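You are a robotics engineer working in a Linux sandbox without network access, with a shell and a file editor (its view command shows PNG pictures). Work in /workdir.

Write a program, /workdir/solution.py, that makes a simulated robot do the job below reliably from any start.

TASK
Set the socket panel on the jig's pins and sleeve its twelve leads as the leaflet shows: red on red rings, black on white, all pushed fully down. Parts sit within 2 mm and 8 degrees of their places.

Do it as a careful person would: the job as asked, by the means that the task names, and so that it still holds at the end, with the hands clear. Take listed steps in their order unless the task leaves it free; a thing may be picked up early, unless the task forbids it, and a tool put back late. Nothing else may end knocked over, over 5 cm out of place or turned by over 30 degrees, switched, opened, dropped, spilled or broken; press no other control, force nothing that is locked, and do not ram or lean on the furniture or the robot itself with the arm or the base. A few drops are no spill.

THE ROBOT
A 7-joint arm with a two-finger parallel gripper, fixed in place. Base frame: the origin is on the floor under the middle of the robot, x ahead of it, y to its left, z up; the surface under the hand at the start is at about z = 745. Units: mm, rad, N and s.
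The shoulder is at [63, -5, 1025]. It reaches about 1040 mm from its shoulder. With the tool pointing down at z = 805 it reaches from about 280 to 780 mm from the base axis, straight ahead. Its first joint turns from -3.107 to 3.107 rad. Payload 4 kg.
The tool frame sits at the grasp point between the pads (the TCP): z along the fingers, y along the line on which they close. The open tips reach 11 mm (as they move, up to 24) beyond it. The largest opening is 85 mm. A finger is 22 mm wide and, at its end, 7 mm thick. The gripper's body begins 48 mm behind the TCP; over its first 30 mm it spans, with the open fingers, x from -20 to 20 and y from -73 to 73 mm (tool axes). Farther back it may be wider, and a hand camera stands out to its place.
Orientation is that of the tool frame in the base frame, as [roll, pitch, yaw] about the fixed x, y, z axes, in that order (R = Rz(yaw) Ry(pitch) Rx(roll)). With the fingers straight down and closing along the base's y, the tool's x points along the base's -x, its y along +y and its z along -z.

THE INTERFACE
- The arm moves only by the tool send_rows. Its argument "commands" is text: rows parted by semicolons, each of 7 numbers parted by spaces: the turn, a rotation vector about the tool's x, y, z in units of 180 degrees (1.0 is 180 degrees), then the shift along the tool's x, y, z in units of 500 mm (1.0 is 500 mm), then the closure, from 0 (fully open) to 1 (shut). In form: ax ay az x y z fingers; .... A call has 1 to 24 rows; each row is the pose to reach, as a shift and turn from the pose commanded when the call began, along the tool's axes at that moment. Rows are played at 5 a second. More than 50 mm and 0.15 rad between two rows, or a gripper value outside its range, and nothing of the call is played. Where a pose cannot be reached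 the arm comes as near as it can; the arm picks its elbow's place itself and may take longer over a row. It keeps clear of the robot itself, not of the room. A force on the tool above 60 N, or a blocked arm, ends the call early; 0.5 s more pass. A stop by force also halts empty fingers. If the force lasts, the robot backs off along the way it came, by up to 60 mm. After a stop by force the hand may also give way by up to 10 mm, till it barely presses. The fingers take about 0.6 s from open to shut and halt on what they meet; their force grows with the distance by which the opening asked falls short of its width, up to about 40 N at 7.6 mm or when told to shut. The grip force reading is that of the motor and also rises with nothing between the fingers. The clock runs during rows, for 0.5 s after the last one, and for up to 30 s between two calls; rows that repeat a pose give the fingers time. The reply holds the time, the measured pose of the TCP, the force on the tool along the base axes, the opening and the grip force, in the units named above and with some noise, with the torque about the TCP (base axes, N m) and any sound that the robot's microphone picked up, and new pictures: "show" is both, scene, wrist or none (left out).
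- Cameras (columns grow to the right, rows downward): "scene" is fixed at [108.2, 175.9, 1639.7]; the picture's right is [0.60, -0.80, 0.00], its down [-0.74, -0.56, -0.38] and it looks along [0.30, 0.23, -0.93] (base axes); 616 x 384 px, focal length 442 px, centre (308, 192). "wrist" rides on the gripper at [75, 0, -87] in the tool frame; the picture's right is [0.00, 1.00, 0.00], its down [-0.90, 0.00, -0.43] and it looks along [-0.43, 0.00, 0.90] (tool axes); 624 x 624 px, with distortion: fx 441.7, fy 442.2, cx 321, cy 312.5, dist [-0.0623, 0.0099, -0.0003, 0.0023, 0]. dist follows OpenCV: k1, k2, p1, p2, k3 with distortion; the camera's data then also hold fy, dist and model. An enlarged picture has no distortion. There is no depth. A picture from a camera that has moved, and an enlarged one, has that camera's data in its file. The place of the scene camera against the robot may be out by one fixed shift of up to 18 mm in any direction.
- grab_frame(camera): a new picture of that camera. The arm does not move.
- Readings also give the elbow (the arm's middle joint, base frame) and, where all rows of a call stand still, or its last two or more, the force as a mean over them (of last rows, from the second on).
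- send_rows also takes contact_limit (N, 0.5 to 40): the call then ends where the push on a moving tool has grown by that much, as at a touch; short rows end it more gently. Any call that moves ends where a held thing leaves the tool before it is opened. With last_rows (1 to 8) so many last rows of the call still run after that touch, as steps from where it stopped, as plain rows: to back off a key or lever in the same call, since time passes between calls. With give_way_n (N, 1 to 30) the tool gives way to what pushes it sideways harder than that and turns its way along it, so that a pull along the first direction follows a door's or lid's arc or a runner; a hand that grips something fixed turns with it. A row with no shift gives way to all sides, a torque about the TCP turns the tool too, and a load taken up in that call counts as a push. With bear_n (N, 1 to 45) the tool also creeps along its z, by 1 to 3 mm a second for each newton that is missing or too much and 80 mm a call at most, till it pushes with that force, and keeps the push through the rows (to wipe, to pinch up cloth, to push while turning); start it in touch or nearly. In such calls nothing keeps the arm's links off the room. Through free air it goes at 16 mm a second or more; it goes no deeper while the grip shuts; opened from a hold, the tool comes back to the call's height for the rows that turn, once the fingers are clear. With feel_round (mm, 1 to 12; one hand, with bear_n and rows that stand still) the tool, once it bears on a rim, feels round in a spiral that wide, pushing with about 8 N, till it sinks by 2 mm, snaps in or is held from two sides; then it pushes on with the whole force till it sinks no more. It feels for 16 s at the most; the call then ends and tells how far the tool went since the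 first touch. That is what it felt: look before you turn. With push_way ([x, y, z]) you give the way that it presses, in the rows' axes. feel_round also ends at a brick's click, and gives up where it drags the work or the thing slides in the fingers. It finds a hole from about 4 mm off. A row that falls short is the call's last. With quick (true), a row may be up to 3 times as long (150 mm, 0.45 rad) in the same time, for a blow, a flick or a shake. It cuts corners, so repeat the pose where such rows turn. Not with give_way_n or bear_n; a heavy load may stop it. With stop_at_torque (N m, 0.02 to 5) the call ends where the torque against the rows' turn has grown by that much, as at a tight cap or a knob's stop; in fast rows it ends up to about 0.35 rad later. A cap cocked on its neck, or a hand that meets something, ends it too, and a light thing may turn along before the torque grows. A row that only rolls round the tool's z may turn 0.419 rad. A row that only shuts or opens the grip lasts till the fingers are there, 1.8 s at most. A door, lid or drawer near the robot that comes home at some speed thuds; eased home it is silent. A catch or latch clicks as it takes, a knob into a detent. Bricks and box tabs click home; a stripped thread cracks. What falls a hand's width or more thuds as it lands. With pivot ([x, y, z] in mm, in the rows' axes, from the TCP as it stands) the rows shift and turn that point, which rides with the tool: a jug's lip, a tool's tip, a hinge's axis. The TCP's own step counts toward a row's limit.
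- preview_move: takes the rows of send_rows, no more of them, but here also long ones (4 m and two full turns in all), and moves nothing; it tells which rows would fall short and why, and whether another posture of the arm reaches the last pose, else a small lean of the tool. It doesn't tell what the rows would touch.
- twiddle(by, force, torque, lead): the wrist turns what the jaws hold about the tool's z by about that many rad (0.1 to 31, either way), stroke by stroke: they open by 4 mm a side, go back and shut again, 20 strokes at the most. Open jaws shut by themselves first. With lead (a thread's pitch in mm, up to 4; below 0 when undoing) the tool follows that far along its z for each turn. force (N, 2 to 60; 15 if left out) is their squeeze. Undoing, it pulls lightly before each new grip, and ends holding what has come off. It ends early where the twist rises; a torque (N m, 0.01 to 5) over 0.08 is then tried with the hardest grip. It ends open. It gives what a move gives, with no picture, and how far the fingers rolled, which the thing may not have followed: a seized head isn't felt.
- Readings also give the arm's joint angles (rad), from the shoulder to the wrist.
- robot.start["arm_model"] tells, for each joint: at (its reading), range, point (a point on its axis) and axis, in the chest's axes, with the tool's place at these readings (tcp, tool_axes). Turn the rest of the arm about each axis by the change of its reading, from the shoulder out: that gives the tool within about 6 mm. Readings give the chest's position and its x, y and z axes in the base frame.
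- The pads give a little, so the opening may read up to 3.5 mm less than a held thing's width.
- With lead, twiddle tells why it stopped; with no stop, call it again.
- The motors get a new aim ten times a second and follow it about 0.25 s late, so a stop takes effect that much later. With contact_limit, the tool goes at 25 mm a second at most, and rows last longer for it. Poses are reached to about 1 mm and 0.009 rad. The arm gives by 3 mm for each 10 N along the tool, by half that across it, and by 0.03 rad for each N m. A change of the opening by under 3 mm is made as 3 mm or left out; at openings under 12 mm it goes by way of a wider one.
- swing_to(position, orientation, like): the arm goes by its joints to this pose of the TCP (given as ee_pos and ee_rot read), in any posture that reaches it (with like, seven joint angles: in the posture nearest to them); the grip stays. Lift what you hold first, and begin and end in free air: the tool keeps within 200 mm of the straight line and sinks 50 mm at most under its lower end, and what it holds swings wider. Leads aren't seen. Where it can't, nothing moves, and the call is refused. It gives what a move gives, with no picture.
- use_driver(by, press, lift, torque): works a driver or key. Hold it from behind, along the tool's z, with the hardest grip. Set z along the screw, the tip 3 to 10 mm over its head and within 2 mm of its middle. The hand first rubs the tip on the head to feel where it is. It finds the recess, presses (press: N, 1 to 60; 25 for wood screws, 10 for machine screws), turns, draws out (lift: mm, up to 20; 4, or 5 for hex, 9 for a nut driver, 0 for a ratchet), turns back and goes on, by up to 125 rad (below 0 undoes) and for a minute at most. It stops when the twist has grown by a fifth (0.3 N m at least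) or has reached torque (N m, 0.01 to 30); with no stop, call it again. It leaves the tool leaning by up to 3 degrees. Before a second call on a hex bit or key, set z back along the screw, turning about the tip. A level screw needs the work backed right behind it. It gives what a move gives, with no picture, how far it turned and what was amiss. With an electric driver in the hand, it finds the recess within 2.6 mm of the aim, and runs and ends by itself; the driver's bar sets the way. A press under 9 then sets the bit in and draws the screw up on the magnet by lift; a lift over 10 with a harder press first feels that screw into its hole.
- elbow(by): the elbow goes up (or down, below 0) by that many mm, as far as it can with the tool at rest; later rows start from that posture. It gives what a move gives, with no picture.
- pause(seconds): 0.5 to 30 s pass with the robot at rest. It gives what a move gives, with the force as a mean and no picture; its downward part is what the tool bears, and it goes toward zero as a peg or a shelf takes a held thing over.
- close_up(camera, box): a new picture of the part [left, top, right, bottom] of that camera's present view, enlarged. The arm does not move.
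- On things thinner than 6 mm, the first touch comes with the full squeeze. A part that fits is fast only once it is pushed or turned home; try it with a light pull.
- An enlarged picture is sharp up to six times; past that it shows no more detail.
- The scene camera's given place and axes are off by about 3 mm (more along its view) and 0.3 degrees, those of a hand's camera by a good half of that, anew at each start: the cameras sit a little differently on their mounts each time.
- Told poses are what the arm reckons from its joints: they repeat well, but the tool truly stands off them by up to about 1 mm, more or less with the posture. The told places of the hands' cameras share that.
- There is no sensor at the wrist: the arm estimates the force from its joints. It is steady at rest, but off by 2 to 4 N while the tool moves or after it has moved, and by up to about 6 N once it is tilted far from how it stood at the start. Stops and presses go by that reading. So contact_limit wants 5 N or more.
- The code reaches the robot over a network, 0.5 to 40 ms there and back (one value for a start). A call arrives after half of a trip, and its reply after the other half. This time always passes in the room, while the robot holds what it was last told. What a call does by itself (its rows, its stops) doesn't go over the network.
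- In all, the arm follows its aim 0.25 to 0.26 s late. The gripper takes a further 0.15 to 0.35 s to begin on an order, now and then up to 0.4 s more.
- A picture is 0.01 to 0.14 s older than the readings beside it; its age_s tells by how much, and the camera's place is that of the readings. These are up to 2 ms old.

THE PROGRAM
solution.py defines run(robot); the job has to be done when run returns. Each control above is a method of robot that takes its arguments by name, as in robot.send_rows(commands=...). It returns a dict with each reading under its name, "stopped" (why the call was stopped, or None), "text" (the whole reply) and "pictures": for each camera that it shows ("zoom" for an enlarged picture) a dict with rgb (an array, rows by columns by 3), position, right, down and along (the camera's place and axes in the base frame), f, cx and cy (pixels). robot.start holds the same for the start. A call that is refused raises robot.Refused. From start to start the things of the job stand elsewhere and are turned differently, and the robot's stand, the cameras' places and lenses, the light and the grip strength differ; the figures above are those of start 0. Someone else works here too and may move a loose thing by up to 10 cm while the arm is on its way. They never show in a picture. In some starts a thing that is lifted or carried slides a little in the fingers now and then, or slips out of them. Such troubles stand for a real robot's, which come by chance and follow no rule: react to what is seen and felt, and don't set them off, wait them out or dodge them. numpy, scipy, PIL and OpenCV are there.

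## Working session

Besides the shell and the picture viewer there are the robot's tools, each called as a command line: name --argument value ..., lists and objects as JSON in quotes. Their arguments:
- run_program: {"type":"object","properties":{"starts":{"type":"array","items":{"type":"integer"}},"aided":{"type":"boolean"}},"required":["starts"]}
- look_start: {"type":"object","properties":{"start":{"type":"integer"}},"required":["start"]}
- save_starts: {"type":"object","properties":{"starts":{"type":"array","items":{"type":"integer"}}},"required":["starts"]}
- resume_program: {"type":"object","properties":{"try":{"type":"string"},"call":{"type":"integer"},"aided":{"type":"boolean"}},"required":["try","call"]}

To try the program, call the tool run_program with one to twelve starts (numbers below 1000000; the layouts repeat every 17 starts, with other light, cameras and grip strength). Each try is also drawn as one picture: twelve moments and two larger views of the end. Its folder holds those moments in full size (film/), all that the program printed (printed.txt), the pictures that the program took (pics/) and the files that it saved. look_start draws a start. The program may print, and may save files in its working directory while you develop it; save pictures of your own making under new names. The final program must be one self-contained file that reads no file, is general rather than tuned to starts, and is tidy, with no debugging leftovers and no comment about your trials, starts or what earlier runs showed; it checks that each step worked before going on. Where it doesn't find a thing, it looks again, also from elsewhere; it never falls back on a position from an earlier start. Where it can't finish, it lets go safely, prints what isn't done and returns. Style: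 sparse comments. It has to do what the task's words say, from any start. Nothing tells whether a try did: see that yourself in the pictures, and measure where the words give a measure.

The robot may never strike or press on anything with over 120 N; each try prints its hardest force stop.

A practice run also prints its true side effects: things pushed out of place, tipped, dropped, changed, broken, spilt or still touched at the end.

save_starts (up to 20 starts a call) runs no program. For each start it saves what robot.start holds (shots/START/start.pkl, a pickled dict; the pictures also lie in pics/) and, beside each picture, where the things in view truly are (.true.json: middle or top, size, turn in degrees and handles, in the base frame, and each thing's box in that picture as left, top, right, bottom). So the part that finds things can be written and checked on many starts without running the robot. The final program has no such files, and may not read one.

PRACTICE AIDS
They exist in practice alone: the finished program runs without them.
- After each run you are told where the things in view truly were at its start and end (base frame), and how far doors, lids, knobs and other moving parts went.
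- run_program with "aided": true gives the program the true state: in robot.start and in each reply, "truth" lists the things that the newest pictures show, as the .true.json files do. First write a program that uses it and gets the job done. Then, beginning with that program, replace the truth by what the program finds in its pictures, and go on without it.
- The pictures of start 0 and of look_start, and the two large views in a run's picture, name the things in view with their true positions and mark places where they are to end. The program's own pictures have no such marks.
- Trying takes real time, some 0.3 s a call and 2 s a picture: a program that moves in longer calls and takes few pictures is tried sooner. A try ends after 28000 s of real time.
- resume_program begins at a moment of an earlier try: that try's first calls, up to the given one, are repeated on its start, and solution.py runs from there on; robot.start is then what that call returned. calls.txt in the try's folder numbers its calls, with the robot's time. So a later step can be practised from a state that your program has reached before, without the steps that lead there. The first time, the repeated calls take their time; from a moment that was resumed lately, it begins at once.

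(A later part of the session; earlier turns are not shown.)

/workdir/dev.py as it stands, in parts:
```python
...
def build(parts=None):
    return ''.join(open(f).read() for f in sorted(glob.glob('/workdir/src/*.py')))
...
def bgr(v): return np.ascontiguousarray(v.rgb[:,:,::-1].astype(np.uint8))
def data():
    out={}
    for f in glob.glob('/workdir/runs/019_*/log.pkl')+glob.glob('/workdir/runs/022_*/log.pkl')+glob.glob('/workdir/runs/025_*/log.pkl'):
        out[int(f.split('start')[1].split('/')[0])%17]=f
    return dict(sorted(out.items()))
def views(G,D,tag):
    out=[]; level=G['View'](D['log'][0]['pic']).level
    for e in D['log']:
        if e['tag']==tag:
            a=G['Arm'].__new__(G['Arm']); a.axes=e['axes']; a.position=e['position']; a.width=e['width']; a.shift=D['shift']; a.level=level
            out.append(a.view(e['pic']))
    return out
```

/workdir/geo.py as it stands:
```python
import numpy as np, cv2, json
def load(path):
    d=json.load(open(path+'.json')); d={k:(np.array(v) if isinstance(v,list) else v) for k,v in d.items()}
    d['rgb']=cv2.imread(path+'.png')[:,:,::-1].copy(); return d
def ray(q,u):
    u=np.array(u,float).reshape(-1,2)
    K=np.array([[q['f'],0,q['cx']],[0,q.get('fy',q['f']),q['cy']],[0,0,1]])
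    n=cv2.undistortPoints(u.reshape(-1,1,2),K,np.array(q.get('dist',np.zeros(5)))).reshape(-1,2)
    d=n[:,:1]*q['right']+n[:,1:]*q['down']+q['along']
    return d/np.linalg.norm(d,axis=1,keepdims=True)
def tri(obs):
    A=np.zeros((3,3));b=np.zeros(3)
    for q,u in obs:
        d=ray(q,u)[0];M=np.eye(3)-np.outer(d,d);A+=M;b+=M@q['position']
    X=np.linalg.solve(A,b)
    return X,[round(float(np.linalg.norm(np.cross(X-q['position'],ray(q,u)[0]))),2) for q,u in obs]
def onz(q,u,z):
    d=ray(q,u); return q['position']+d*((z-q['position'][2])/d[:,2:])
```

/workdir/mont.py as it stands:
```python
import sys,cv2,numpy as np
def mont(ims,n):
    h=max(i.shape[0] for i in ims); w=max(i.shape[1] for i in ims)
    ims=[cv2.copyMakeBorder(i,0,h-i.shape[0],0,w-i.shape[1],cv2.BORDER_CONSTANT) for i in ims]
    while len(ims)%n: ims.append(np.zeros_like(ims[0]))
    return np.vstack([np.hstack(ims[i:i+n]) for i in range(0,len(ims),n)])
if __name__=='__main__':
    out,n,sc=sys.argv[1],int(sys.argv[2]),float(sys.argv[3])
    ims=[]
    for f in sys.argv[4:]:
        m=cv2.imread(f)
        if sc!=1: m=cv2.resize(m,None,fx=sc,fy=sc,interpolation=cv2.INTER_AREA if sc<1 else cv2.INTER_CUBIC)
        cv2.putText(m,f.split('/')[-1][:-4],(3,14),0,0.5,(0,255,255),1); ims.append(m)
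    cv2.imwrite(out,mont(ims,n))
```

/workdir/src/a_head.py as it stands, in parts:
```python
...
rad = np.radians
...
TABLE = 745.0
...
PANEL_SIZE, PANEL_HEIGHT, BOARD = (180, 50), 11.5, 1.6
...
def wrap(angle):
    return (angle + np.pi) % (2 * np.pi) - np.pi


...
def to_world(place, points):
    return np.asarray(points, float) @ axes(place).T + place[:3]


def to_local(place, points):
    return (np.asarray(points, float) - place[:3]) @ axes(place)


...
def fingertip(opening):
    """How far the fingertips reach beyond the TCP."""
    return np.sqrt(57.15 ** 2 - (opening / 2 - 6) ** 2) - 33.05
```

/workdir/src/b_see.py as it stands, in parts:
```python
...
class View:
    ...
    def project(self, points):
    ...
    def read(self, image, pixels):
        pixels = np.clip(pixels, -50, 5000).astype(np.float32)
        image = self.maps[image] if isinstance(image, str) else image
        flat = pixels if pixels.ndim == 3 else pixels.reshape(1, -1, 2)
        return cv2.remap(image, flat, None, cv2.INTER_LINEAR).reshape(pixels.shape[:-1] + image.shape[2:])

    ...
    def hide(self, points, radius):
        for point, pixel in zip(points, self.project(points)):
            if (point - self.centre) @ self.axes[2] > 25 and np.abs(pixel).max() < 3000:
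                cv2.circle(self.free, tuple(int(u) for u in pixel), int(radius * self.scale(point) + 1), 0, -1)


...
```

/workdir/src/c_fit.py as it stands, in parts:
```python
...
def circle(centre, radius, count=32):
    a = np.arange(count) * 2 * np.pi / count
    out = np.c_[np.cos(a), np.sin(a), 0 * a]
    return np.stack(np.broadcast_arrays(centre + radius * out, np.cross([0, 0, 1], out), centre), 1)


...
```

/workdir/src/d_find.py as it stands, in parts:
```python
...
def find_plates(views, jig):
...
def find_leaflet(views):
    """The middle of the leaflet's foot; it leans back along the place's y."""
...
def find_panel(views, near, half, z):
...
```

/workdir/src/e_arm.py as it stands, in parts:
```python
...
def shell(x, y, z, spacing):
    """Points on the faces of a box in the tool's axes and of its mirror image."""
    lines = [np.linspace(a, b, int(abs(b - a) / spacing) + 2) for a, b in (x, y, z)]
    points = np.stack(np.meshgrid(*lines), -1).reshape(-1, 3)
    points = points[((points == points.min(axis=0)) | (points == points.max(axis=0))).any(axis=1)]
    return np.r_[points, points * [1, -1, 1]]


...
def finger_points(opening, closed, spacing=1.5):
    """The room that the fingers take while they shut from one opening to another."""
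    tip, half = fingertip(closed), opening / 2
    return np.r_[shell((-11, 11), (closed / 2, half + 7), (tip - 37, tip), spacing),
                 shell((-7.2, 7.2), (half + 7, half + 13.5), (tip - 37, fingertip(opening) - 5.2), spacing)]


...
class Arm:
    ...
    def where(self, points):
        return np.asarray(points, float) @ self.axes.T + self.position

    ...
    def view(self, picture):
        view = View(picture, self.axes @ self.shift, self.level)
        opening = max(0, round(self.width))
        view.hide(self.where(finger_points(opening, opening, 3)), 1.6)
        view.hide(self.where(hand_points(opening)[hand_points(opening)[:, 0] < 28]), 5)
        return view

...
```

```bash
cd /workdir && cat src/d_find.py src/e_arm.py && cat dev.py && cat exp/e10.py
```

```text
# ---------------------------------------------------------------- finding the things

JIG_OUTLINE = np.concatenate([rectangle(BLOCK_SIZE, (x, 0)) for x in (-BLOCK_X, BLOCK_X)] + [rectangle(RIB_SIZE)])
RINGS_OUTLINE = np.concatenate([circle(lead, RING) for lead in LEADS])
HALF_TURN = np.array([0, 0, 0, np.pi, 0])


def turned_to_dark(views, place, name, sign):
    """The place or its half turn: the one where the pin places stand out more on that map."""
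    def contrast(p):
        spots = to_world(p, (PINS[:, None] + corners((2, 2))).reshape(-1, 3))
        return sign * np.mean(np.concatenate([view.sample(name, spots)[view.sees(spots)] for view in views]))
    return max(place, place + HALF_TURN, key=contrast)


def find_jig(views):
    def template(x, y):
        blocks = box(np.abs(x), y, (14, 46), (BLOCK_X, 0), 4)
        return (box(x, y, (220, 76), soft=4) - box(np.abs(x), y, (28, 60), (BLOCK_X, 0), 4),
                box(x, y, (256, 112), soft=4) - box(x, y, (234, 90), soft=4), 0.001 + blocks)
    grid = Grid(np.mean([view.centre for view in views], axis=0), 520, 4)
    brown, _ = grid.plan(views, JIG_BASE, 'brown')
    score, heading = grid.matches(ramp(brown, 0.06, 0.16), template, 142, rad(np.arange(0, 180, 3)))
    for guess, _ in grid.peaks(score, heading, JIG_TOP, 0.25, 60, 3):
        place, share = fit(views, JIG_OUTLINE, 'white', guess, [8, 8, 2, 0.1, 0], (9, 5, 2, 1))
        if share > 0.6 and any(view.sees(to_world(place, corners((190, 50)))).all() for view in views):
            return turned_to_dark(views, place, 'white', -1)
    return None


def find_plates(views, jig):
    grid = Grid(jig, 480, 3)
    grey = ramp(grid.plan(views, PLATE_TOP, 'white')[0], 0.7, 0.95) * ramp(grid.plan(views, PLATE_TOP, 'green')[0], 0.12, 0.06)
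    plates = []
    for size, columns in PLATES:
        def template(x, y):
            rim = box(x, y, np.add(size, 20), soft=3) - box(x, y, np.add(size, 4), soft=3)
            return box(x, y, size, soft=3), rim * (np.abs(x) > size[0] / 2), rim * (np.abs(y) > size[1] / 2)
        score, heading = grid.matches(grey, template, 104, jig[3] + rad(np.arange(-45, 45, 3)))
        for guess, _ in grid.peaks(score, heading, PLATE_TOP, 0.68, 100, 1):
            plates.append((fit(views, rectangle(size), 'white', guess, [4, 4, 0, 0.05, 0], (4, 2, 1))[0], size, columns))
    return plates


def find_leaflet(views):
    """The middle of the leaflet's foot; it leans back along the place's y."""
    def template(x, y):
        return (box(x, y, (LEAFLET_WIDTH, 20), (0, 10), 4), box(x, y, (LEAFLET_WIDTH, 12), (0, -6), 4),
                box(np.abs(x), y, (20, 12), (LEAFLET_WIDTH / 2 + 10, 6), 4))
    grid = Grid(np.mean([view.centre for view in views], axis=0), 620, 4)
    paper = ramp(grid.plan(views, TABLE, 'white')[0], 0.9, 1.3)
    facing = np.arctan2(grid.origin[1] + 620, grid.origin[0] + 620) - np.pi / 2
    score, heading = grid.matches(paper, template, 236, facing + rad(np.arange(-60, 60, 1.5)))
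    foot = segment([-LEAFLET_WIDTH / 2, 0, 0], [LEAFLET_WIDTH / 2, 0, 0], [0, 50, 0], 5)
    for guess, _ in grid.peaks(score, heading, TABLE, 0.6, 100, 1):
        return fit(views, foot, 'white', guess, [4, 4, 0, 0.03, 0], (6, 3))[0]
    return None


def find_panel(views, near, half, z):
    def template(x, y):
        distance = np.min([np.hypot(x - lead[0], y - lead[1]) for lead in LEADS], axis=0)
        rings = np.clip(RING - distance, 0, 1)
        return rings, box(x, y, (170, 50)) * np.clip(distance - RING - 2, 0, 1)
    grid = Grid(near, half, 3)
    image = ramp(grid.plan(views, z, 'ring')[0], 0.5, 1.2)
    score, heading = grid.matches(image, template, 90, rad(np.arange(0, 180, 3)))
    for guess, _ in grid.peaks(score, heading, z, 0.35, 60, 3):
        place, share = fit(views, RINGS_OUTLINE, 'ring', guess, [4, 4, 3, 0.05, 0], (4, 2, 1, 1))
        if share > 0.5:
            return turned_to_dark(views, place, 'black', 1)
    return None


def spot_sleeves(view, near, half, z):
    """Sleeves that seem to lie at height z: a list of colour, place and score."""
    def template(x, y):
        return (box(x, y, (18, 5.5)), box(x, y, (18, 2.5), (0, 6.5)), box(x, y, (18, 2.5), (0, -6.5)),
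                box(np.abs(x), y, (3, 6), (13.5, 0)))
    grid = Grid(near, half, 1.0)
    found = []
    for colour, low, high in (('red', 0.2, 0.42), ('black', -0.35, 0.15)):
        image, known = grid.plan([view], z, colour)
        image = ramp(image, low, high)
        score, heading = grid.matches(image, template, 16, rad(np.arange(0, 180, 10)))
        score[cv2.erode(known.astype(np.uint8), np.ones((21, 21), np.uint8)) == 0] = 0
        for place, value in grid.peaks(score, heading, z, 0.3, 6, 40):
            found.append((colour, place, value))
    return found


def find_fingers(views):
    """How far the open fingers seem to be from where they are, in views given in the tool's axes."""
    half, tip = OPEN / 2, fingertip(OPEN)
    edges = np.concatenate([segment([-6, half, tip], [5, half, tip], [0, half, 0], 0.5),
                            segment([-11, half, tip - 7], [-11, half, tip - 30], [0, half, 0], 1.0),
                            segment([10.3, half + 1, tip - 1.8], [10.3, half + 5, tip - 1.8], [0, half + 3, 0], 0.2)])
    place, share = fit(views, np.concatenate([edges, edges * [1, -1, 1]]), 'dark', np.zeros(5), [3, 3, 3, 0, 0], (3.5, 2, 1, 0.6))
    return place[:3] if share > 0.4 else None


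# ---------------------------------------------------------------- the arm

def shell(x, y, z, spacing):
    """Points on the faces of a box in the tool's axes and of its mirror image."""
    lines = [np.linspace(a, b, int(abs(b - a) / spacing) + 2) for a, b in (x, y, z)]
    points = np.stack(np.meshgrid(*lines), -1).reshape(-1, 3)
    points = points[((points == points.min(axis=0)) | (points == points.max(axis=0))).any(axis=1)]
    return np.r_[points, points * [1, -1, 1]]


@functools.cache
def finger_points(opening, closed, spacing=1.5):
    """The room that the fingers take while they shut from one opening to another."""
    tip, half = fingertip(closed), opening / 2
    return np.r_[shell((-11, 11), (closed / 2, half + 7), (tip - 37, tip), spacing),
                 shell((-7.2, 7.2), (half + 7, half + 13.5), (tip - 37, fingertip(opening) - 5.2), spacing)]


@functools.cache
def hand_points(opening):
    """The linkage, the body, the cameras and the wrist."""
    tip, half = fingertip(opening), opening / 2
    a, z = np.meshgrid(np.linspace(0, 2 * np.pi, 30), np.arange(-80, -350, -12))
    radius = np.where(z > -230, 39, 52)
    camera = shell((0, 24), (0, 12.5), (-26, 0), 8) @ Rotation.from_euler('y', -25, degrees=True).as_matrix().T
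    return np.r_[shell((-14, 14), (max(0, half - 12), half + 17), (tip - 45, tip - 37), 7),
                 shell((-14, 14), (0, half + 32), (tip - 72, tip - 45), 7),
                 shell((-20, 20), (0, 64 + opening / 9), (-100, -50), 8),
                 shell((-53, -30), (0, 17), (-120, -83), 8),
                 shell((30, 82), (0, 46), (-165, -137), 9),
                 shell((30, 80), (0, 12.5), (-137, -98), 9),
                 camera + [68, 0, -92],
                 np.c_[(radius * np.cos(a)).ravel(), (radius * np.sin(a)).ravel(), z.ravel()]]


class Arm:
    """Keeps track of the pose last commanded, which all rows count from."""

    def __init__(self, robot):
        self.robot = robot
        model = robot.start['arm_model']
        points = np.array(model['point']) @ np.array(robot.start['chest axes']) + robot.start['chest position']
        self.shoulder = np.r_[points[0, :2], points[1, 2]]
        self.links = (np.linalg.norm(points[3] - points[1]), np.linalg.norm(points[5] - points[3]),
                      np.linalg.norm(np.subtract(model['tcp'], model['point'][5])))
        self.low, self.high = np.array(model['range']).T
        self.opening, self.shift, self.level = OPEN, np.zeros(3), None
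        self.note(robot.start)
        self.aim, self.aim_axes = self.place, self.axes

    def note(self, reply):
        self.reply, self.width, self.joints = reply, reply['width'], np.array(reply['joint angles'])
        self.axes = m = Rotation.from_euler('xyz', reply['ee_rot']).as_matrix()
        self.position = np.array(reply['ee_pos'], float)
        self.place = np.r_[self.position, np.arctan2(m[0, 1], -m[1, 1]), np.arctan2(m[2, 0], -m[2, 2])]

    def where(self, points):
        return np.asarray(points, float) @ self.axes.T + self.position

    def azimuth(self, place):
        return np.arctan2(place[1] - self.shoulder[1], place[0] - self.shoulder[0])

    def posture(self, place):
        """Joint angles for a place with the elbow up, and how far they are from the joints' ends."""
        upper, fore, hand = self.links
        turn = tool_axes(place)
        wrist = place[:3] - hand * turn[:, 2] - self.shoulder
        span = np.linalg.norm(wrist)
        if not abs(upper - fore) < span < upper + fore:
            return None, -1.0
        bend = np.arccos((span ** 2 - upper ** 2 - fore ** 2) / (2 * upper * fore))
        lean = np.arccos((span ** 2 + upper ** 2 - fore ** 2) / (2 * span * upper))
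        side = unit(np.cross([0, 0, 1], wrist))
        swivel = np.linspace(-0.45, 0.45, 7)[:, None]
        z = np.cos(lean) * unit(wrist) + np.sin(lean) * (np.cos(swivel) * np.cross(unit(wrist), side) + np.sin(swivel) * side)
        y = unit(np.cross(z, wrist))
        arm = Rotation.from_matrix(np.stack([np.cross(y, z), y, z], axis=2))
        rest = (arm * Rotation.from_rotvec([0, bend, 0])).inv() * Rotation.from_matrix(turn * [-1, -1, 1])
        a, b = arm.as_euler('ZYZ'), rest.as_euler('ZYZ')
        angles = np.c_[a[:, :2], -a[:, 2], np.full(len(a), bend), -b[:, 0], b[:, 1], -b[:, 2]]
        room = np.minimum(np.minimum(angles - self.low, self.high - angles).min(axis=1), angles[:, 5] - 0.1)
        room = np.minimum(room, min(bend - 0.25, MAST_AZIMUTH - np.arctan2(wrist[1], wrist[0])))
        best = np.argmax(np.minimum(room, 0.4) - 0.2 * np.abs(swivel[:, 0]))
        return angles[best], float(room[best])

    def line(self, start, end, step=35.0, turn=0.125):
        """Places from one to another; the heading never passes the end of the last joint."""
        a, b = self.azimuth(start), self.azimuth(end)
        change = end - start
        wound = self.joints[6] if start is self.aim else 0
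        change[3] = wrap(end[3] - b) - wound - wrap(start[3] - a - wound) + wrap(b - a)
        if abs(wrap(change[3])) < 0.1:
            change[3] = wrap(change[3])
        count = int(max(np.linalg.norm(change[:3]) / step, np.hypot(change[3], change[4]) / turn) + 0.999) or 1
        return [start + change * (i + 1) / count for i in range(count)]

    def commands(self, places):
        rows = []
        for place in places:
            turn = Rotation.from_matrix(self.aim_axes.T @ tool_axes(place)).as_rotvec() / np.pi
            shift = (place[:3] - self.aim[:3]) @ self.aim_axes / 500
            rows.append(' '.join(f'{v:.6f}' for v in (*turn, *shift, 1 - self.opening / OPEN)))
        return '; '.join(rows)

    def can_follow(self, places):
        some = [places[i] for i in sorted(set(np.linspace(0, len(places) - 1, 24).round().astype(int)))]
        return not self.robot.preview_move(commands=self.commands(some)).get('would fall short')

    def play(self, places, **options):
        """Follows the places; returns False where a touch ended that."""
        for i in range(0, len(places), 22):
            part = places[i:i + 22]
            self.note(self.robot.send_rows(commands=self.commands(part), **options))
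            short = 'out of reach' in self.reply['text']
            if short or (self.reply['stopped'] and not options):
                self.aim, self.aim_axes = self.place, self.axes
                raise Trouble('the arm fell short' if short else f"the arm was stopped: {self.reply['stopped']}")
            way = part[-1] - self.aim
            if self.reply['stopped'] and way[:3].any():
                way[3] = wrap(way[3])
                self.aim = self.aim + way * ((self.position - self.aim[:3]) @ way[:3]) / (way[:3] @ way[:3])
            else:
                self.aim = part[-1].copy()
            self.aim_axes = tool_axes(self.aim)
            if self.reply['stopped']:
                return False
        return True

    def move(self, goal, step=35.0):
        self.play(self.line(self.aim, goal, step))

    def feel(self, goal, step=1.5, limit=6.0):
        """Moves slowly towards goal; returns whether something was touched on the way."""
        return not self.play(self.line(self.aim, goal, step), contact_limit=limit)

    def swing(self, goal):
        angles = Rotation.from_matrix(tool_axes(goal)).as_euler('xyz')
        try:
            self.note(self.robot.swing_to(position=goal[:3].tolist(), orientation=angles.tolist(),
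                                          like=self.posture(goal)[0].tolist()))
        except self.robot.Refused:
            return
        self.aim, self.aim_axes = self.place, self.axes

    def raise_elbow(self):
        wanted, _ = self.posture(self.aim)
        if wanted is not None and self.joints[1] > 0 and abs(self.joints[2] - wanted[2]) > 0.6:
            self.note(self.robot.elbow(by=300))

    def unwind(self, goal):
        """Goes to goal from any posture; a shoulder that is folded backwards is swung round first."""
        if self.joints[1] < 0:
            self.move(self.aim + UP * max(0, goal[2] + 20 - self.aim[2]))
            for azimuth, radius in itertools.product(self.azimuth(self.aim) + np.array([0, 0.3, -0.3]), (500, 420, 340)):
                if self.joints[1] < 0:
                    self.swing(np.r_[self.shoulder[:2] + radius * direction(azimuth)[:2], goal[2] + 20, azimuth, 0])
        self.move(goal)
        self.raise_elbow()

    def grip(self, opening):
        if opening != self.opening:
            self.opening = opening
            self.play([self.aim] * 3)

    def view(self, picture):
        view = View(picture, self.axes @ self.shift, self.level)
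        opening = max(0, round(self.width))
        view.hide(self.where(finger_points(opening, opening, 3)), 1.6)
        view.hide(self.where(hand_points(opening)[hand_points(opening)[:, 0] < 28]), 5)
        return view

    def look(self):
        return self.view(self.robot.grab_frame(camera='wrist')['pictures']['wrist'])

    def zoom(self, point, across):
        """An enlarged picture that spans about so many mm round a point."""
        lens = self.lens.seen_from(-self.position @ self.axes, self.axes.T)
        half = np.clip(across / 2 * lens.scale(point), 52, lens.size.min() / 2)
        middle = np.clip(lens.project(point), half, lens.size - half)
        frame = [int(v) for v in (*(middle - half), *(middle + half))]
        return self.view(self.robot.close_up(camera='wrist', box=frame)['pictures']['zoom'])

import sys,glob,json,pickle,os,time
import numpy as np, cv2
from geo import load
from mont import mont
def build(parts=None):
    return ''.join(open(f).read() for f in sorted(glob.glob('/workdir/src/*.py')))
def pics(run,kind='wrist'): return [load(f[:-4]) for f in sorted(glob.glob(f'{run}/pics/*_{kind}.png'))]
def show(a,lo,hi): return cv2.cvtColor((np.clip((a-lo)/(hi-lo),0,1)*255).astype(np.uint8),cv2.COLOR_GRAY2BGR)
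def bgr(v): return np.ascontiguousarray(v.rgb[:,:,::-1].astype(np.uint8))
def data():
    out={}
    for f in glob.glob('/workdir/runs/019_*/log.pkl')+glob.glob('/workdir/runs/022_*/log.pkl')+glob.glob('/workdir/runs/025_*/log.pkl'):
        out[int(f.split('start')[1].split('/')[0])%17]=f
    return dict(sorted(out.items()))
def views(G,D,tag):
    out=[]; level=G['View'](D['log'][0]['pic']).level
    for e in D['log']:
        if e['tag']==tag:
            a=G['Arm'].__new__(G['Arm']); a.axes=e['axes']; a.position=e['position']; a.width=e['width']; a.shift=D['shift']; a.level=level
            out.append(a.view(e['pic']))
    return out
import pickle
def run(robot):
    arm=Arm(robot); LOG=[]
    arm.lens=View(robot.start['pictures']['wrist']).seen_from(arm.position,arm.axes)
    raw=arm.view
    def keep(p):
        LOG.append(dict(pic=p,position=arm.position,axes=arm.axes,width=arm.width,tag=TAG[0])); return raw(p)
    arm.view=keep; TAG=['sweep']; T={}
    class Rb:
        def __getattr__(s,n): return getattr(robot,n)
        def grab_frame(s,**k):
            r=robot.grab_frame(**k)
            for x in r.get('truth') or []: T[(x['name'],*x['centre'])]=x
            return r
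    arm.robot=Rb()
    az0=arm.azimuth(arm.place)
    arm.unwind(1120); print(arm.joints)
    jig=None; V=[]; L=[]
    for k,d in enumerate((0,-.5,.5,-1,1)):
        az=az0+d; goal=np.r_[540*np.cos(az),540*np.sin(az),1100,az,rad(20)]
        arm.move(goal)
        v=arm.look(); V.append(v)
        if k==0:
            w=View(LOG[-1]['pic']); d=find_fingers([w.seen_from(arm.position,arm.axes)]); arm.shift=-d; arm.level=w.level; v.centre+=arm.axes@arm.shift
        jig=find_jig([v]); 
        if jig is not None: break
    TAG[0]='survey'
    side=1 if to_local(jig,arm.position)[0]>0 else -1
    for x in (260*side,0,-260*side):
        p=to_world(jig,[x,-70,0]); goal=np.r_[p[:2],1080,arm.azimuth(p),rad(20)]; arm.move(goal); arm.look()
    TAG[0]='jig'
    for x,y,h,t in ((0,-30,jig[3]+np.pi/2,20),(60,-12,jig[3],5),(-60,-12,jig[3]+np.pi,5)):
        p=to_world(jig,[x,y,0]); goal=np.r_[p[:2],900,h,rad(t)]; arm.move(np.r_[goal[:2],950,goal[3:]]); arm.move(goal); arm.look()
        for pin in to_world(jig,PINS): arm.zoom(pin,90)
    pickle.dump(dict(truth=list(T.values()),log=LOG,jig=jig,shift=arm.shift),open('log.pkl','wb'))
```

View /workdir/start0/pics/000_wrist.png

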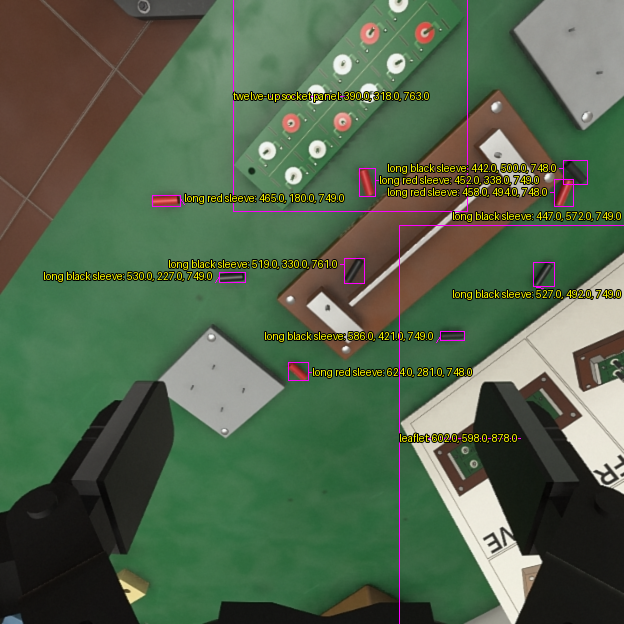

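View /workdir/start0/pics/000_scene.png

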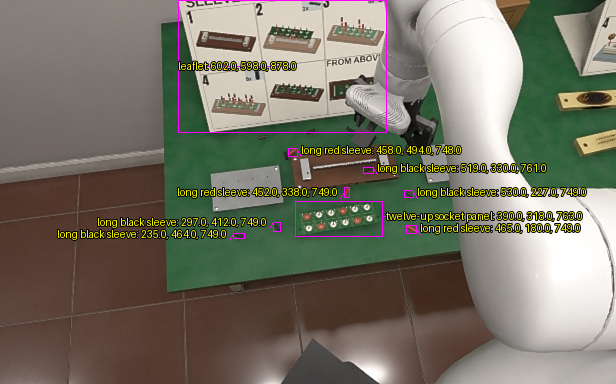

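```bash
cd /workdir && ls; ls runs; ls exp; cat t3.py; python - <<'E'
from dev import *
for k,f in data().items():
    D=pickle.load(open(f,'rb'))
    print(k,f,len(D['log']),len(D['truth']))
    if k==0:
        for t in D['truth']: print(t)
E
```

```text
dev.py
exp
geo.py
kin.py
lib0.py
mont.py
pics
runs
shots
solution.py
src
start0
t1.py
t2.py
t3.py
v
002_start1
003_start0
004_start0
005_start0
006_start0
007_start0
008_start0
009_start16
010_start16
011_start0
012_start0
013_start0
014_start0
015_start0
016_start0
017_start17
017_start18
017_start19
017_start20
017_start21
017_start22
017_start23
017_start24
017_start25
018_start23
019_start43
019_start44
019_start45
019_start46
019_start47
019_start48
019_start49
019_start50
021_start43
022_start105
022_start23
022_start25
022_start34
022_start35
022_start36
022_start38
022_start39
022_start41
022_start43
023_start43
024_start43
base.py
e1.py
e10.py
e11.py
e2.py
e3.py
e4.py
e5.py
e6.py
e7.py
e8.py
e9.py
k0.py
from dev import *
exec(build())
D=pickle.load(open(data()[1],'rb')); V=views(globals(),D,'jig'); ims=[]
jig,sh=fit([V[0]],JIG_OUTLINE,'white',D['jig'],[5,5,5,.05,0],(4,2,1)); print(jig,sh)
for v in V:
    im=bgr(v); im[v.free==0]=im[v.free==0]//2+np.array([80,0,0],np.uint8)
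    for u in v.project(to_world(jig,np.r_[JIG_OUTLINE[:,0],PINS,PINS+[0,0,8]])): cv2.circle(im,(int(u[0]*16),int(u[1]*16)),16,(0,0,255),-1,cv2.LINE_AA,4)
    ims.append(im)
cv2.imwrite('v/a.png',cv2.resize(mont(ims[:6],3),None,fx=.85,fy=.85,interpolation=cv2.INTER_AREA))
0 /workdir/runs/022_start34/log.pkl 16 14
{'name': 'twelve-up socket panel', 'centre': [390.0, 318.0, 763.0], 'size': [180.0, 50.0, 35.0], 'yaw': -44.0, 'tilt': 0, 'foot_top_z': [745.0, 780.0]}
{'name': 'long black sleeve', 'centre': [447.0, 572.0, 749.0], 'size': [7.0, 7.0, 20.0], 'yaw': 55.0, 'tilt': 90, 'foot_top_z': [745.0, 752.0]}
{'name': 'long black sleeve', 'centre': [442.0, 500.0, 748.0], 'size': [7.0, 7.0, 20.0], 'yaw': 141.0, 'tilt': 90, 'foot_top_z': [744.0, 753.0]}
{'name': 'long black sleeve', 'centre': [586.0, 421.0, 749.0], 'size': [7.0, 7.0, 20.0], 'yaw': -177.0, 'tilt': 90, 'foot_top_z': [745.0, 752.0]}
{'name': 'long black sleeve', 'centre': [530.0, 227.0, 749.0], 'size': [7.0, 7.0, 20.0], 'yaw': -176.0, 'tilt': 90, 'foot_top_z': [745.0, 752.0]}
{'name': 'long black sleeve', 'centre': [297.0, 412.0, 749.0], 'size': [7.0, 7.0, 20.0], 'yaw': 163.0, 'tilt': 90, 'foot_top_z': [745.0, 752.0]}
{'name': 'long black sleeve', 'centre': [235.0, 464.0, 749.0], 'size': [7.0, 7.0, 20.0], 'yaw': 23.0, 'tilt': 90, 'foot_top_z': [745.0, 752.0]}
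{'name': 'long black sleeve', 'centre': [527.0, 492.0, 749.0], 'size': [7.0, 7.0, 20.0], 'yaw': 68.0, 'tilt': 90, 'foot_top_z': [745.0, 752.0]}
{'name': 'long black sleeve', 'centre': [519.0, 330.0, 761.0], 'size': [7.0, 7.0, 20.0], 'yaw': -120.0, 'tilt': 90, 'foot_top_z': [757.0, 764.0]}
{'name': 'long red sleeve', 'centre': [458.0, 494.0, 748.0], 'size': [7.0, 7.0, 20.0], 'yaw': 78.0, 'tilt': 90, 'foot_top_z': [744.0, 753.0]}
{'name': 'long red sleeve', 'centre': [624.0, 281.0, 748.0], 'size': [7.0, 7.0, 20.0], 'yaw': -48.0, 'tilt': 90, 'foot_top_z': [744.0, 753.0]}
{'name': 'long red sleeve', 'centre': [465.0, 180.0, 749.0], 'size': [7.0, 7.0, 20.0], 'yaw': -177.0, 'tilt': 90, 'foot_top_z': [745.0, 752.0]}
{'name': 'long red sleeve', 'centre': [452.0, 338.0, 749.0], 'size': [7.0, 7.0, 20.0], 'yaw': 109.0, 'tilt': 90, 'foot_top_z': [745.0, 752.0]}
{'name': 'leaflet', 'centre': [602.0, 598.0, 878.0], 'size': [420.0, 193.0, 265.0], 'yaw': -45.0, 'tilt': 0, 'foot_top_z': [745.0, 1010.0]}
1 /workdir/runs/022_start35/log.pkl 15 14
2 /workdir/runs/022_start36/log.pkl 13 14
3 /workdir/runs/022_start105/log.pkl 15 14
4 /workdir/runs/022_start38/log.pkl 13 14
5 /workdir/runs/022_start39/log.pkl 13 14
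6 /workdir/runs/022_start23/log.pkl 15 14
7 /workdir/runs/022_start41/log.pkl 14 14
8 /workdir/runs/022_start25/log.pkl 15 14
10 /workdir/runs/019_start44/log.pkl 14 14
11 /workdir/runs/019_start45/log.pkl 14 14
12 /workdir/runs/019_start46/log.pkl 13 14
13 /workdir/runs/019_start47/log.pkl 15 14
14 /workdir/runs/019_start48/log.pkl 15 14
15 /workdir/runs/019_start49/log.pkl 13 14
16 /workdir/runs/019_start50/log.pkl 13 14
```

```bash
cd /workdir && python - <<'E'
s=open('src/e_arm.py').read()
old=s[s.index("@functools.cache\ndef hand_points"):s.index("class Arm:")]
new='''@functools.cache
def linkage_points(opening):
    tip, half = fingertip(opening), opening / 2
    return np.r_[shell((-13, 13), (half, half + 17), (tip - 45, tip - 37), 5),
                 shell((-13, 13), (half * 0.75, half + 30), (tip - 60, tip - 45), 5),
                 shell((-17, 17), (half * 0.6, 60 + opening / 7), (-66, tip - 62), 5)]


@functools.cache
def hand_points(opening):
    """The whole hand with its cameras, and the wrist."""
    a, z = np.meshgrid(np.linspace(0, 2 * np.pi, 24), np.arange(-80, -350, -15))
    radius = np.where(z > -230, 39, 52)
    camera = shell((0, 24), (0, 12.5), (-26, 0), 12) @ Rotation.from_euler('y', -25, degrees=True).as_matrix().T
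    return np.r_[linkage_points(opening)[::5],
                 shell((-20, 20), (0, 64 + opening / 9), (-100, -50), 14),
                 shell((-53, -30), (0, 17), (-120, -83), 14),
                 shell((30, 82), (0, 46), (-165, -137), 14),
                 shell((30, 80), (0, 12.5), (-137, -98), 14),
                 camera + [68, 0, -92],
                 np.c_[(radius * np.cos(a)).ravel(), (radius * np.sin(a)).ravel(), z.ravel()]]


'''
s=s.replace(old,new)
s=s.replace("""        view.hide(self.where(hand_points(opening)[hand_points(opening)[:, 0] < 28]), 5)
""","""        view.hide(self.where(np.r_[linkage_points(opening), shell((0, 13), (0, 30), (-60, -56), 4)]), 3)
""")
open('src/e_arm.py','w').write(s)
E
cat > t4.py <<'E'
from dev import *
exec(build())
D=pickle.load(open(data()[1],'rb')); V=views(globals(),D,'survey'); ims=[]
for v in V[:2]:
    im=bgr(v); im[v.free==0]=im[v.free==0]//2+np.array([90,0,0],np.uint8); ims.append(im)
cv2.imwrite('v/a.png',mont(ims,2)); print(len(hand_points(16)),len(finger_points(16,7)),len(linkage_points(85)))
E
python t4.py
```

```text
1296 4308 1128
```

View /workdir/v/a.png

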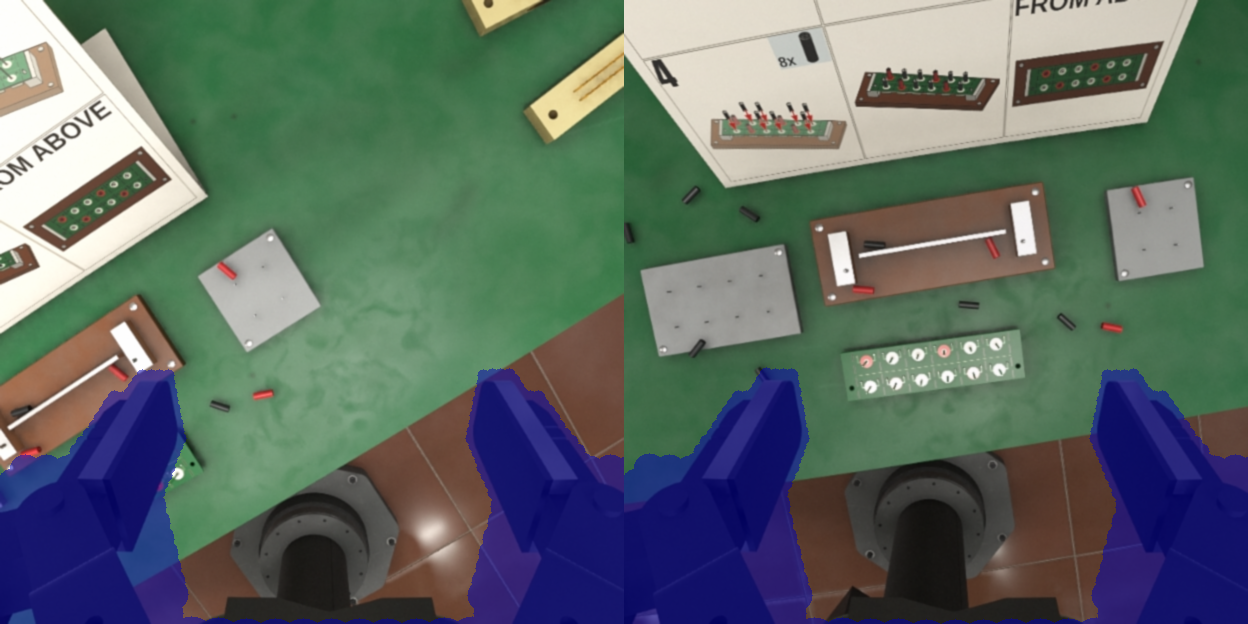

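```bash
cd /workdir && sed -i 's/shell((0, 13), (0, 30), (-60, -56), 4)/shell((0, 19), (0, 32), (-60, -56), 4)/' src/e_arm.py && cat > t5.py <<'E'
from dev import *
exec(build())
for k,f in data().items():
    D=pickle.load(open(f,'rb')); V=views(globals(),D,'survey'); t0=time.time()
    jig=D['jig']; T={t['name']:t for t in D['truth']}
    p=find_panel(V,jig,420,TABLE+PANEL_HEIGHT); t1=time.time()
    t=T['twelve-up socket panel']
    l=find_leaflet(V); pl=find_plates(V,jig)
    print(k,'panel',None if p is None else (np.round(p[:3]-[*t['centre'][:2],756.5],1),round(np.degrees(wrap(p[3]-rad(t['yaw']))),1)),np.round(to_local(jig,p[:3])[:2]),round(np.degrees(wrap(p[3]-jig[3]))),'leaf',np.round(to_local(jig,l[:3])[:2]),round(np.degrees(wrap(l[3]-jig[3]))),'plates',[np.round(to_local(jig,q[0][:3])[:2]).tolist() for q in pl],round(t1-t0,1),round(time.time()-t1,1))
E
python t5.py
```

```text
0 panel (array([-0.7,  0.4, -0. ]), np.float64(0.4)) [ -34. -117.] 1 leaf [-83. 137.] 0 plates [[220.0, -20.0], [-220.0, -20.0]] 0.6 4.4
1 panel (array([0.6, 2.7, 0.4]), np.float64(0.3)) [ -20. -118.] -2 leaf [16. 89.] -1 plates [[220.0, -20.0], [-221.0, -21.0]] 0.7 3.8
2 panel (array([ 0.9,  0.8, -1.5]), np.float64(0.2)) [326. -63.] -110 leaf [ 68. 145.] 1 plates [[222.0, -20.0], [-220.0, -20.0]] 0.6 3.8
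3 panel (array([-3. , -0.2,  0.3]), np.float64(0.2)) [-190.   77.] 174 leaf [-114.  139.] -1 plates [[218.0, -20.0], [-220.0, -21.0]] 0.5 4.2
4 panel (array([-0.5,  0.6, -1.9]), np.float64(-0.5)) [ 161. -127.] -1 leaf [-56. 132.] 3 plates [[218.0, -19.0], [-221.0, -20.0]] 0.7 4.4
5 panel (array([0.9, 0.5, 2.9]), np.float64(-0.1)) [ 158. -129.] 29 leaf [-31. 158.] 6 plates [[220.0, -20.0], [-217.0, -21.0]] 0.7 4.7
6 panel (array([-1. ,  0.3,  1.6]), np.float64(-0.1)) [ -79. -131.] 3 leaf [-163.  139.] -19 plates [[218.0, -20.0], [-220.0, -22.0]] 0.7 4.9
7 panel (array([ 0.7,  0.7, -2. ]), np.float64(0.5)) [ -52. -160.] -10 leaf [-68. 126.] 12 plates [[219.0, -20.0], [-221.0, -20.0]] 0.7 4.4
8 panel (array([-0.3,  0.5,  0.2]), np.float64(-0.1)) [ -16. -148.] -164 leaf [-49. 118.] 0 plates [[219.0, -19.0], [-220.0, -21.0]] 0.6 4.0
10 panel (array([0.9, 1.6, 0.2]), np.float64(-0.0)) [ -39. -124.] 134 leaf [-129.  130.] 0 plates [[220.0, -19.0], [-221.0, -21.0]] 0.5 3.2
11 panel (array([ 0.2,  0.1, -0.8]), np.float64(0.2)) [ -19. -110.] 1 leaf [ 34. 145.] 6 plates [[220.0, -20.0], [-220.0, -21.0]] 0.7 4.0
12 panel (array([0. , 0.3, 0.6]), np.float64(0.2)) [   3. -122.] 1 leaf [ 43. 158.] 2 plates [[220.0, -20.0], [-220.0, -20.0]] 0.6 3.6
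13 panel (array([-1.6,  2.4, -2.5]), np.float64(0.5)) [ -97. -111.] 179 leaf [ 22. 165.] 4 plates [[221.0, -20.0], [-221.0, -21.0]] 0.5 3.4
14 panel (array([0.3, 0.6, 0.6]), np.float64(-0.3)) [  10. -110.] -8 leaf [-83. 154.] -7 plates [[220.0, -20.0], [-221.0, -21.0]] 0.6 3.2
15 panel (array([ 0.7, -0.4, -0.4]), np.float64(0.0)) [ -41. -140.] -4 leaf [-82. 170.] -15 plates [[220.0, -20.0], [-221.0, -21.0]] 0.6 4.2
16 panel (array([0.9, 1. , 1.3]), np.float64(0.2)) [ 272. -149.] 168 leaf [-45. 168.] 1 plates [[219.0, -21.0], [-221.0, -20.0]] 0.7 4.2
```

```bash
cd /workdir && cat > t6.py <<'E'
from dev import *
exec(build())
ims=[]
for k in (1,3):
    D=pickle.load(open(data()[k],'rb')); V=views(globals(),D,'survey'); l=find_leaflet(V)
    for v in (V[0],V[2]):
        im=bgr(v)
        for lean,col in ((15,(0,0,255)),(20,(255,0,0)),(25,(0,255,255)),(30,(255,0,255))):
            for x in (-210,210):
                h=np.linspace(0,265,30); P=to_world(l,np.c_[x+0*h,h*np.tan(rad(lean)),h])
                for u in v.project(P): cv2.circle(im,(int(u[0]),int(u[1])),2,col,-1)
        for u in v.project(to_world(l,[[-210,193,0],[210,193,0]])): cv2.circle(im,(int(u[0]),int(u[1])),4,(0,0,0),-1)
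        ims.append(im[:400])
cv2.imwrite('v/a.png',mont(ims,2))
E
python t6.py
```

```text
(no output)
```

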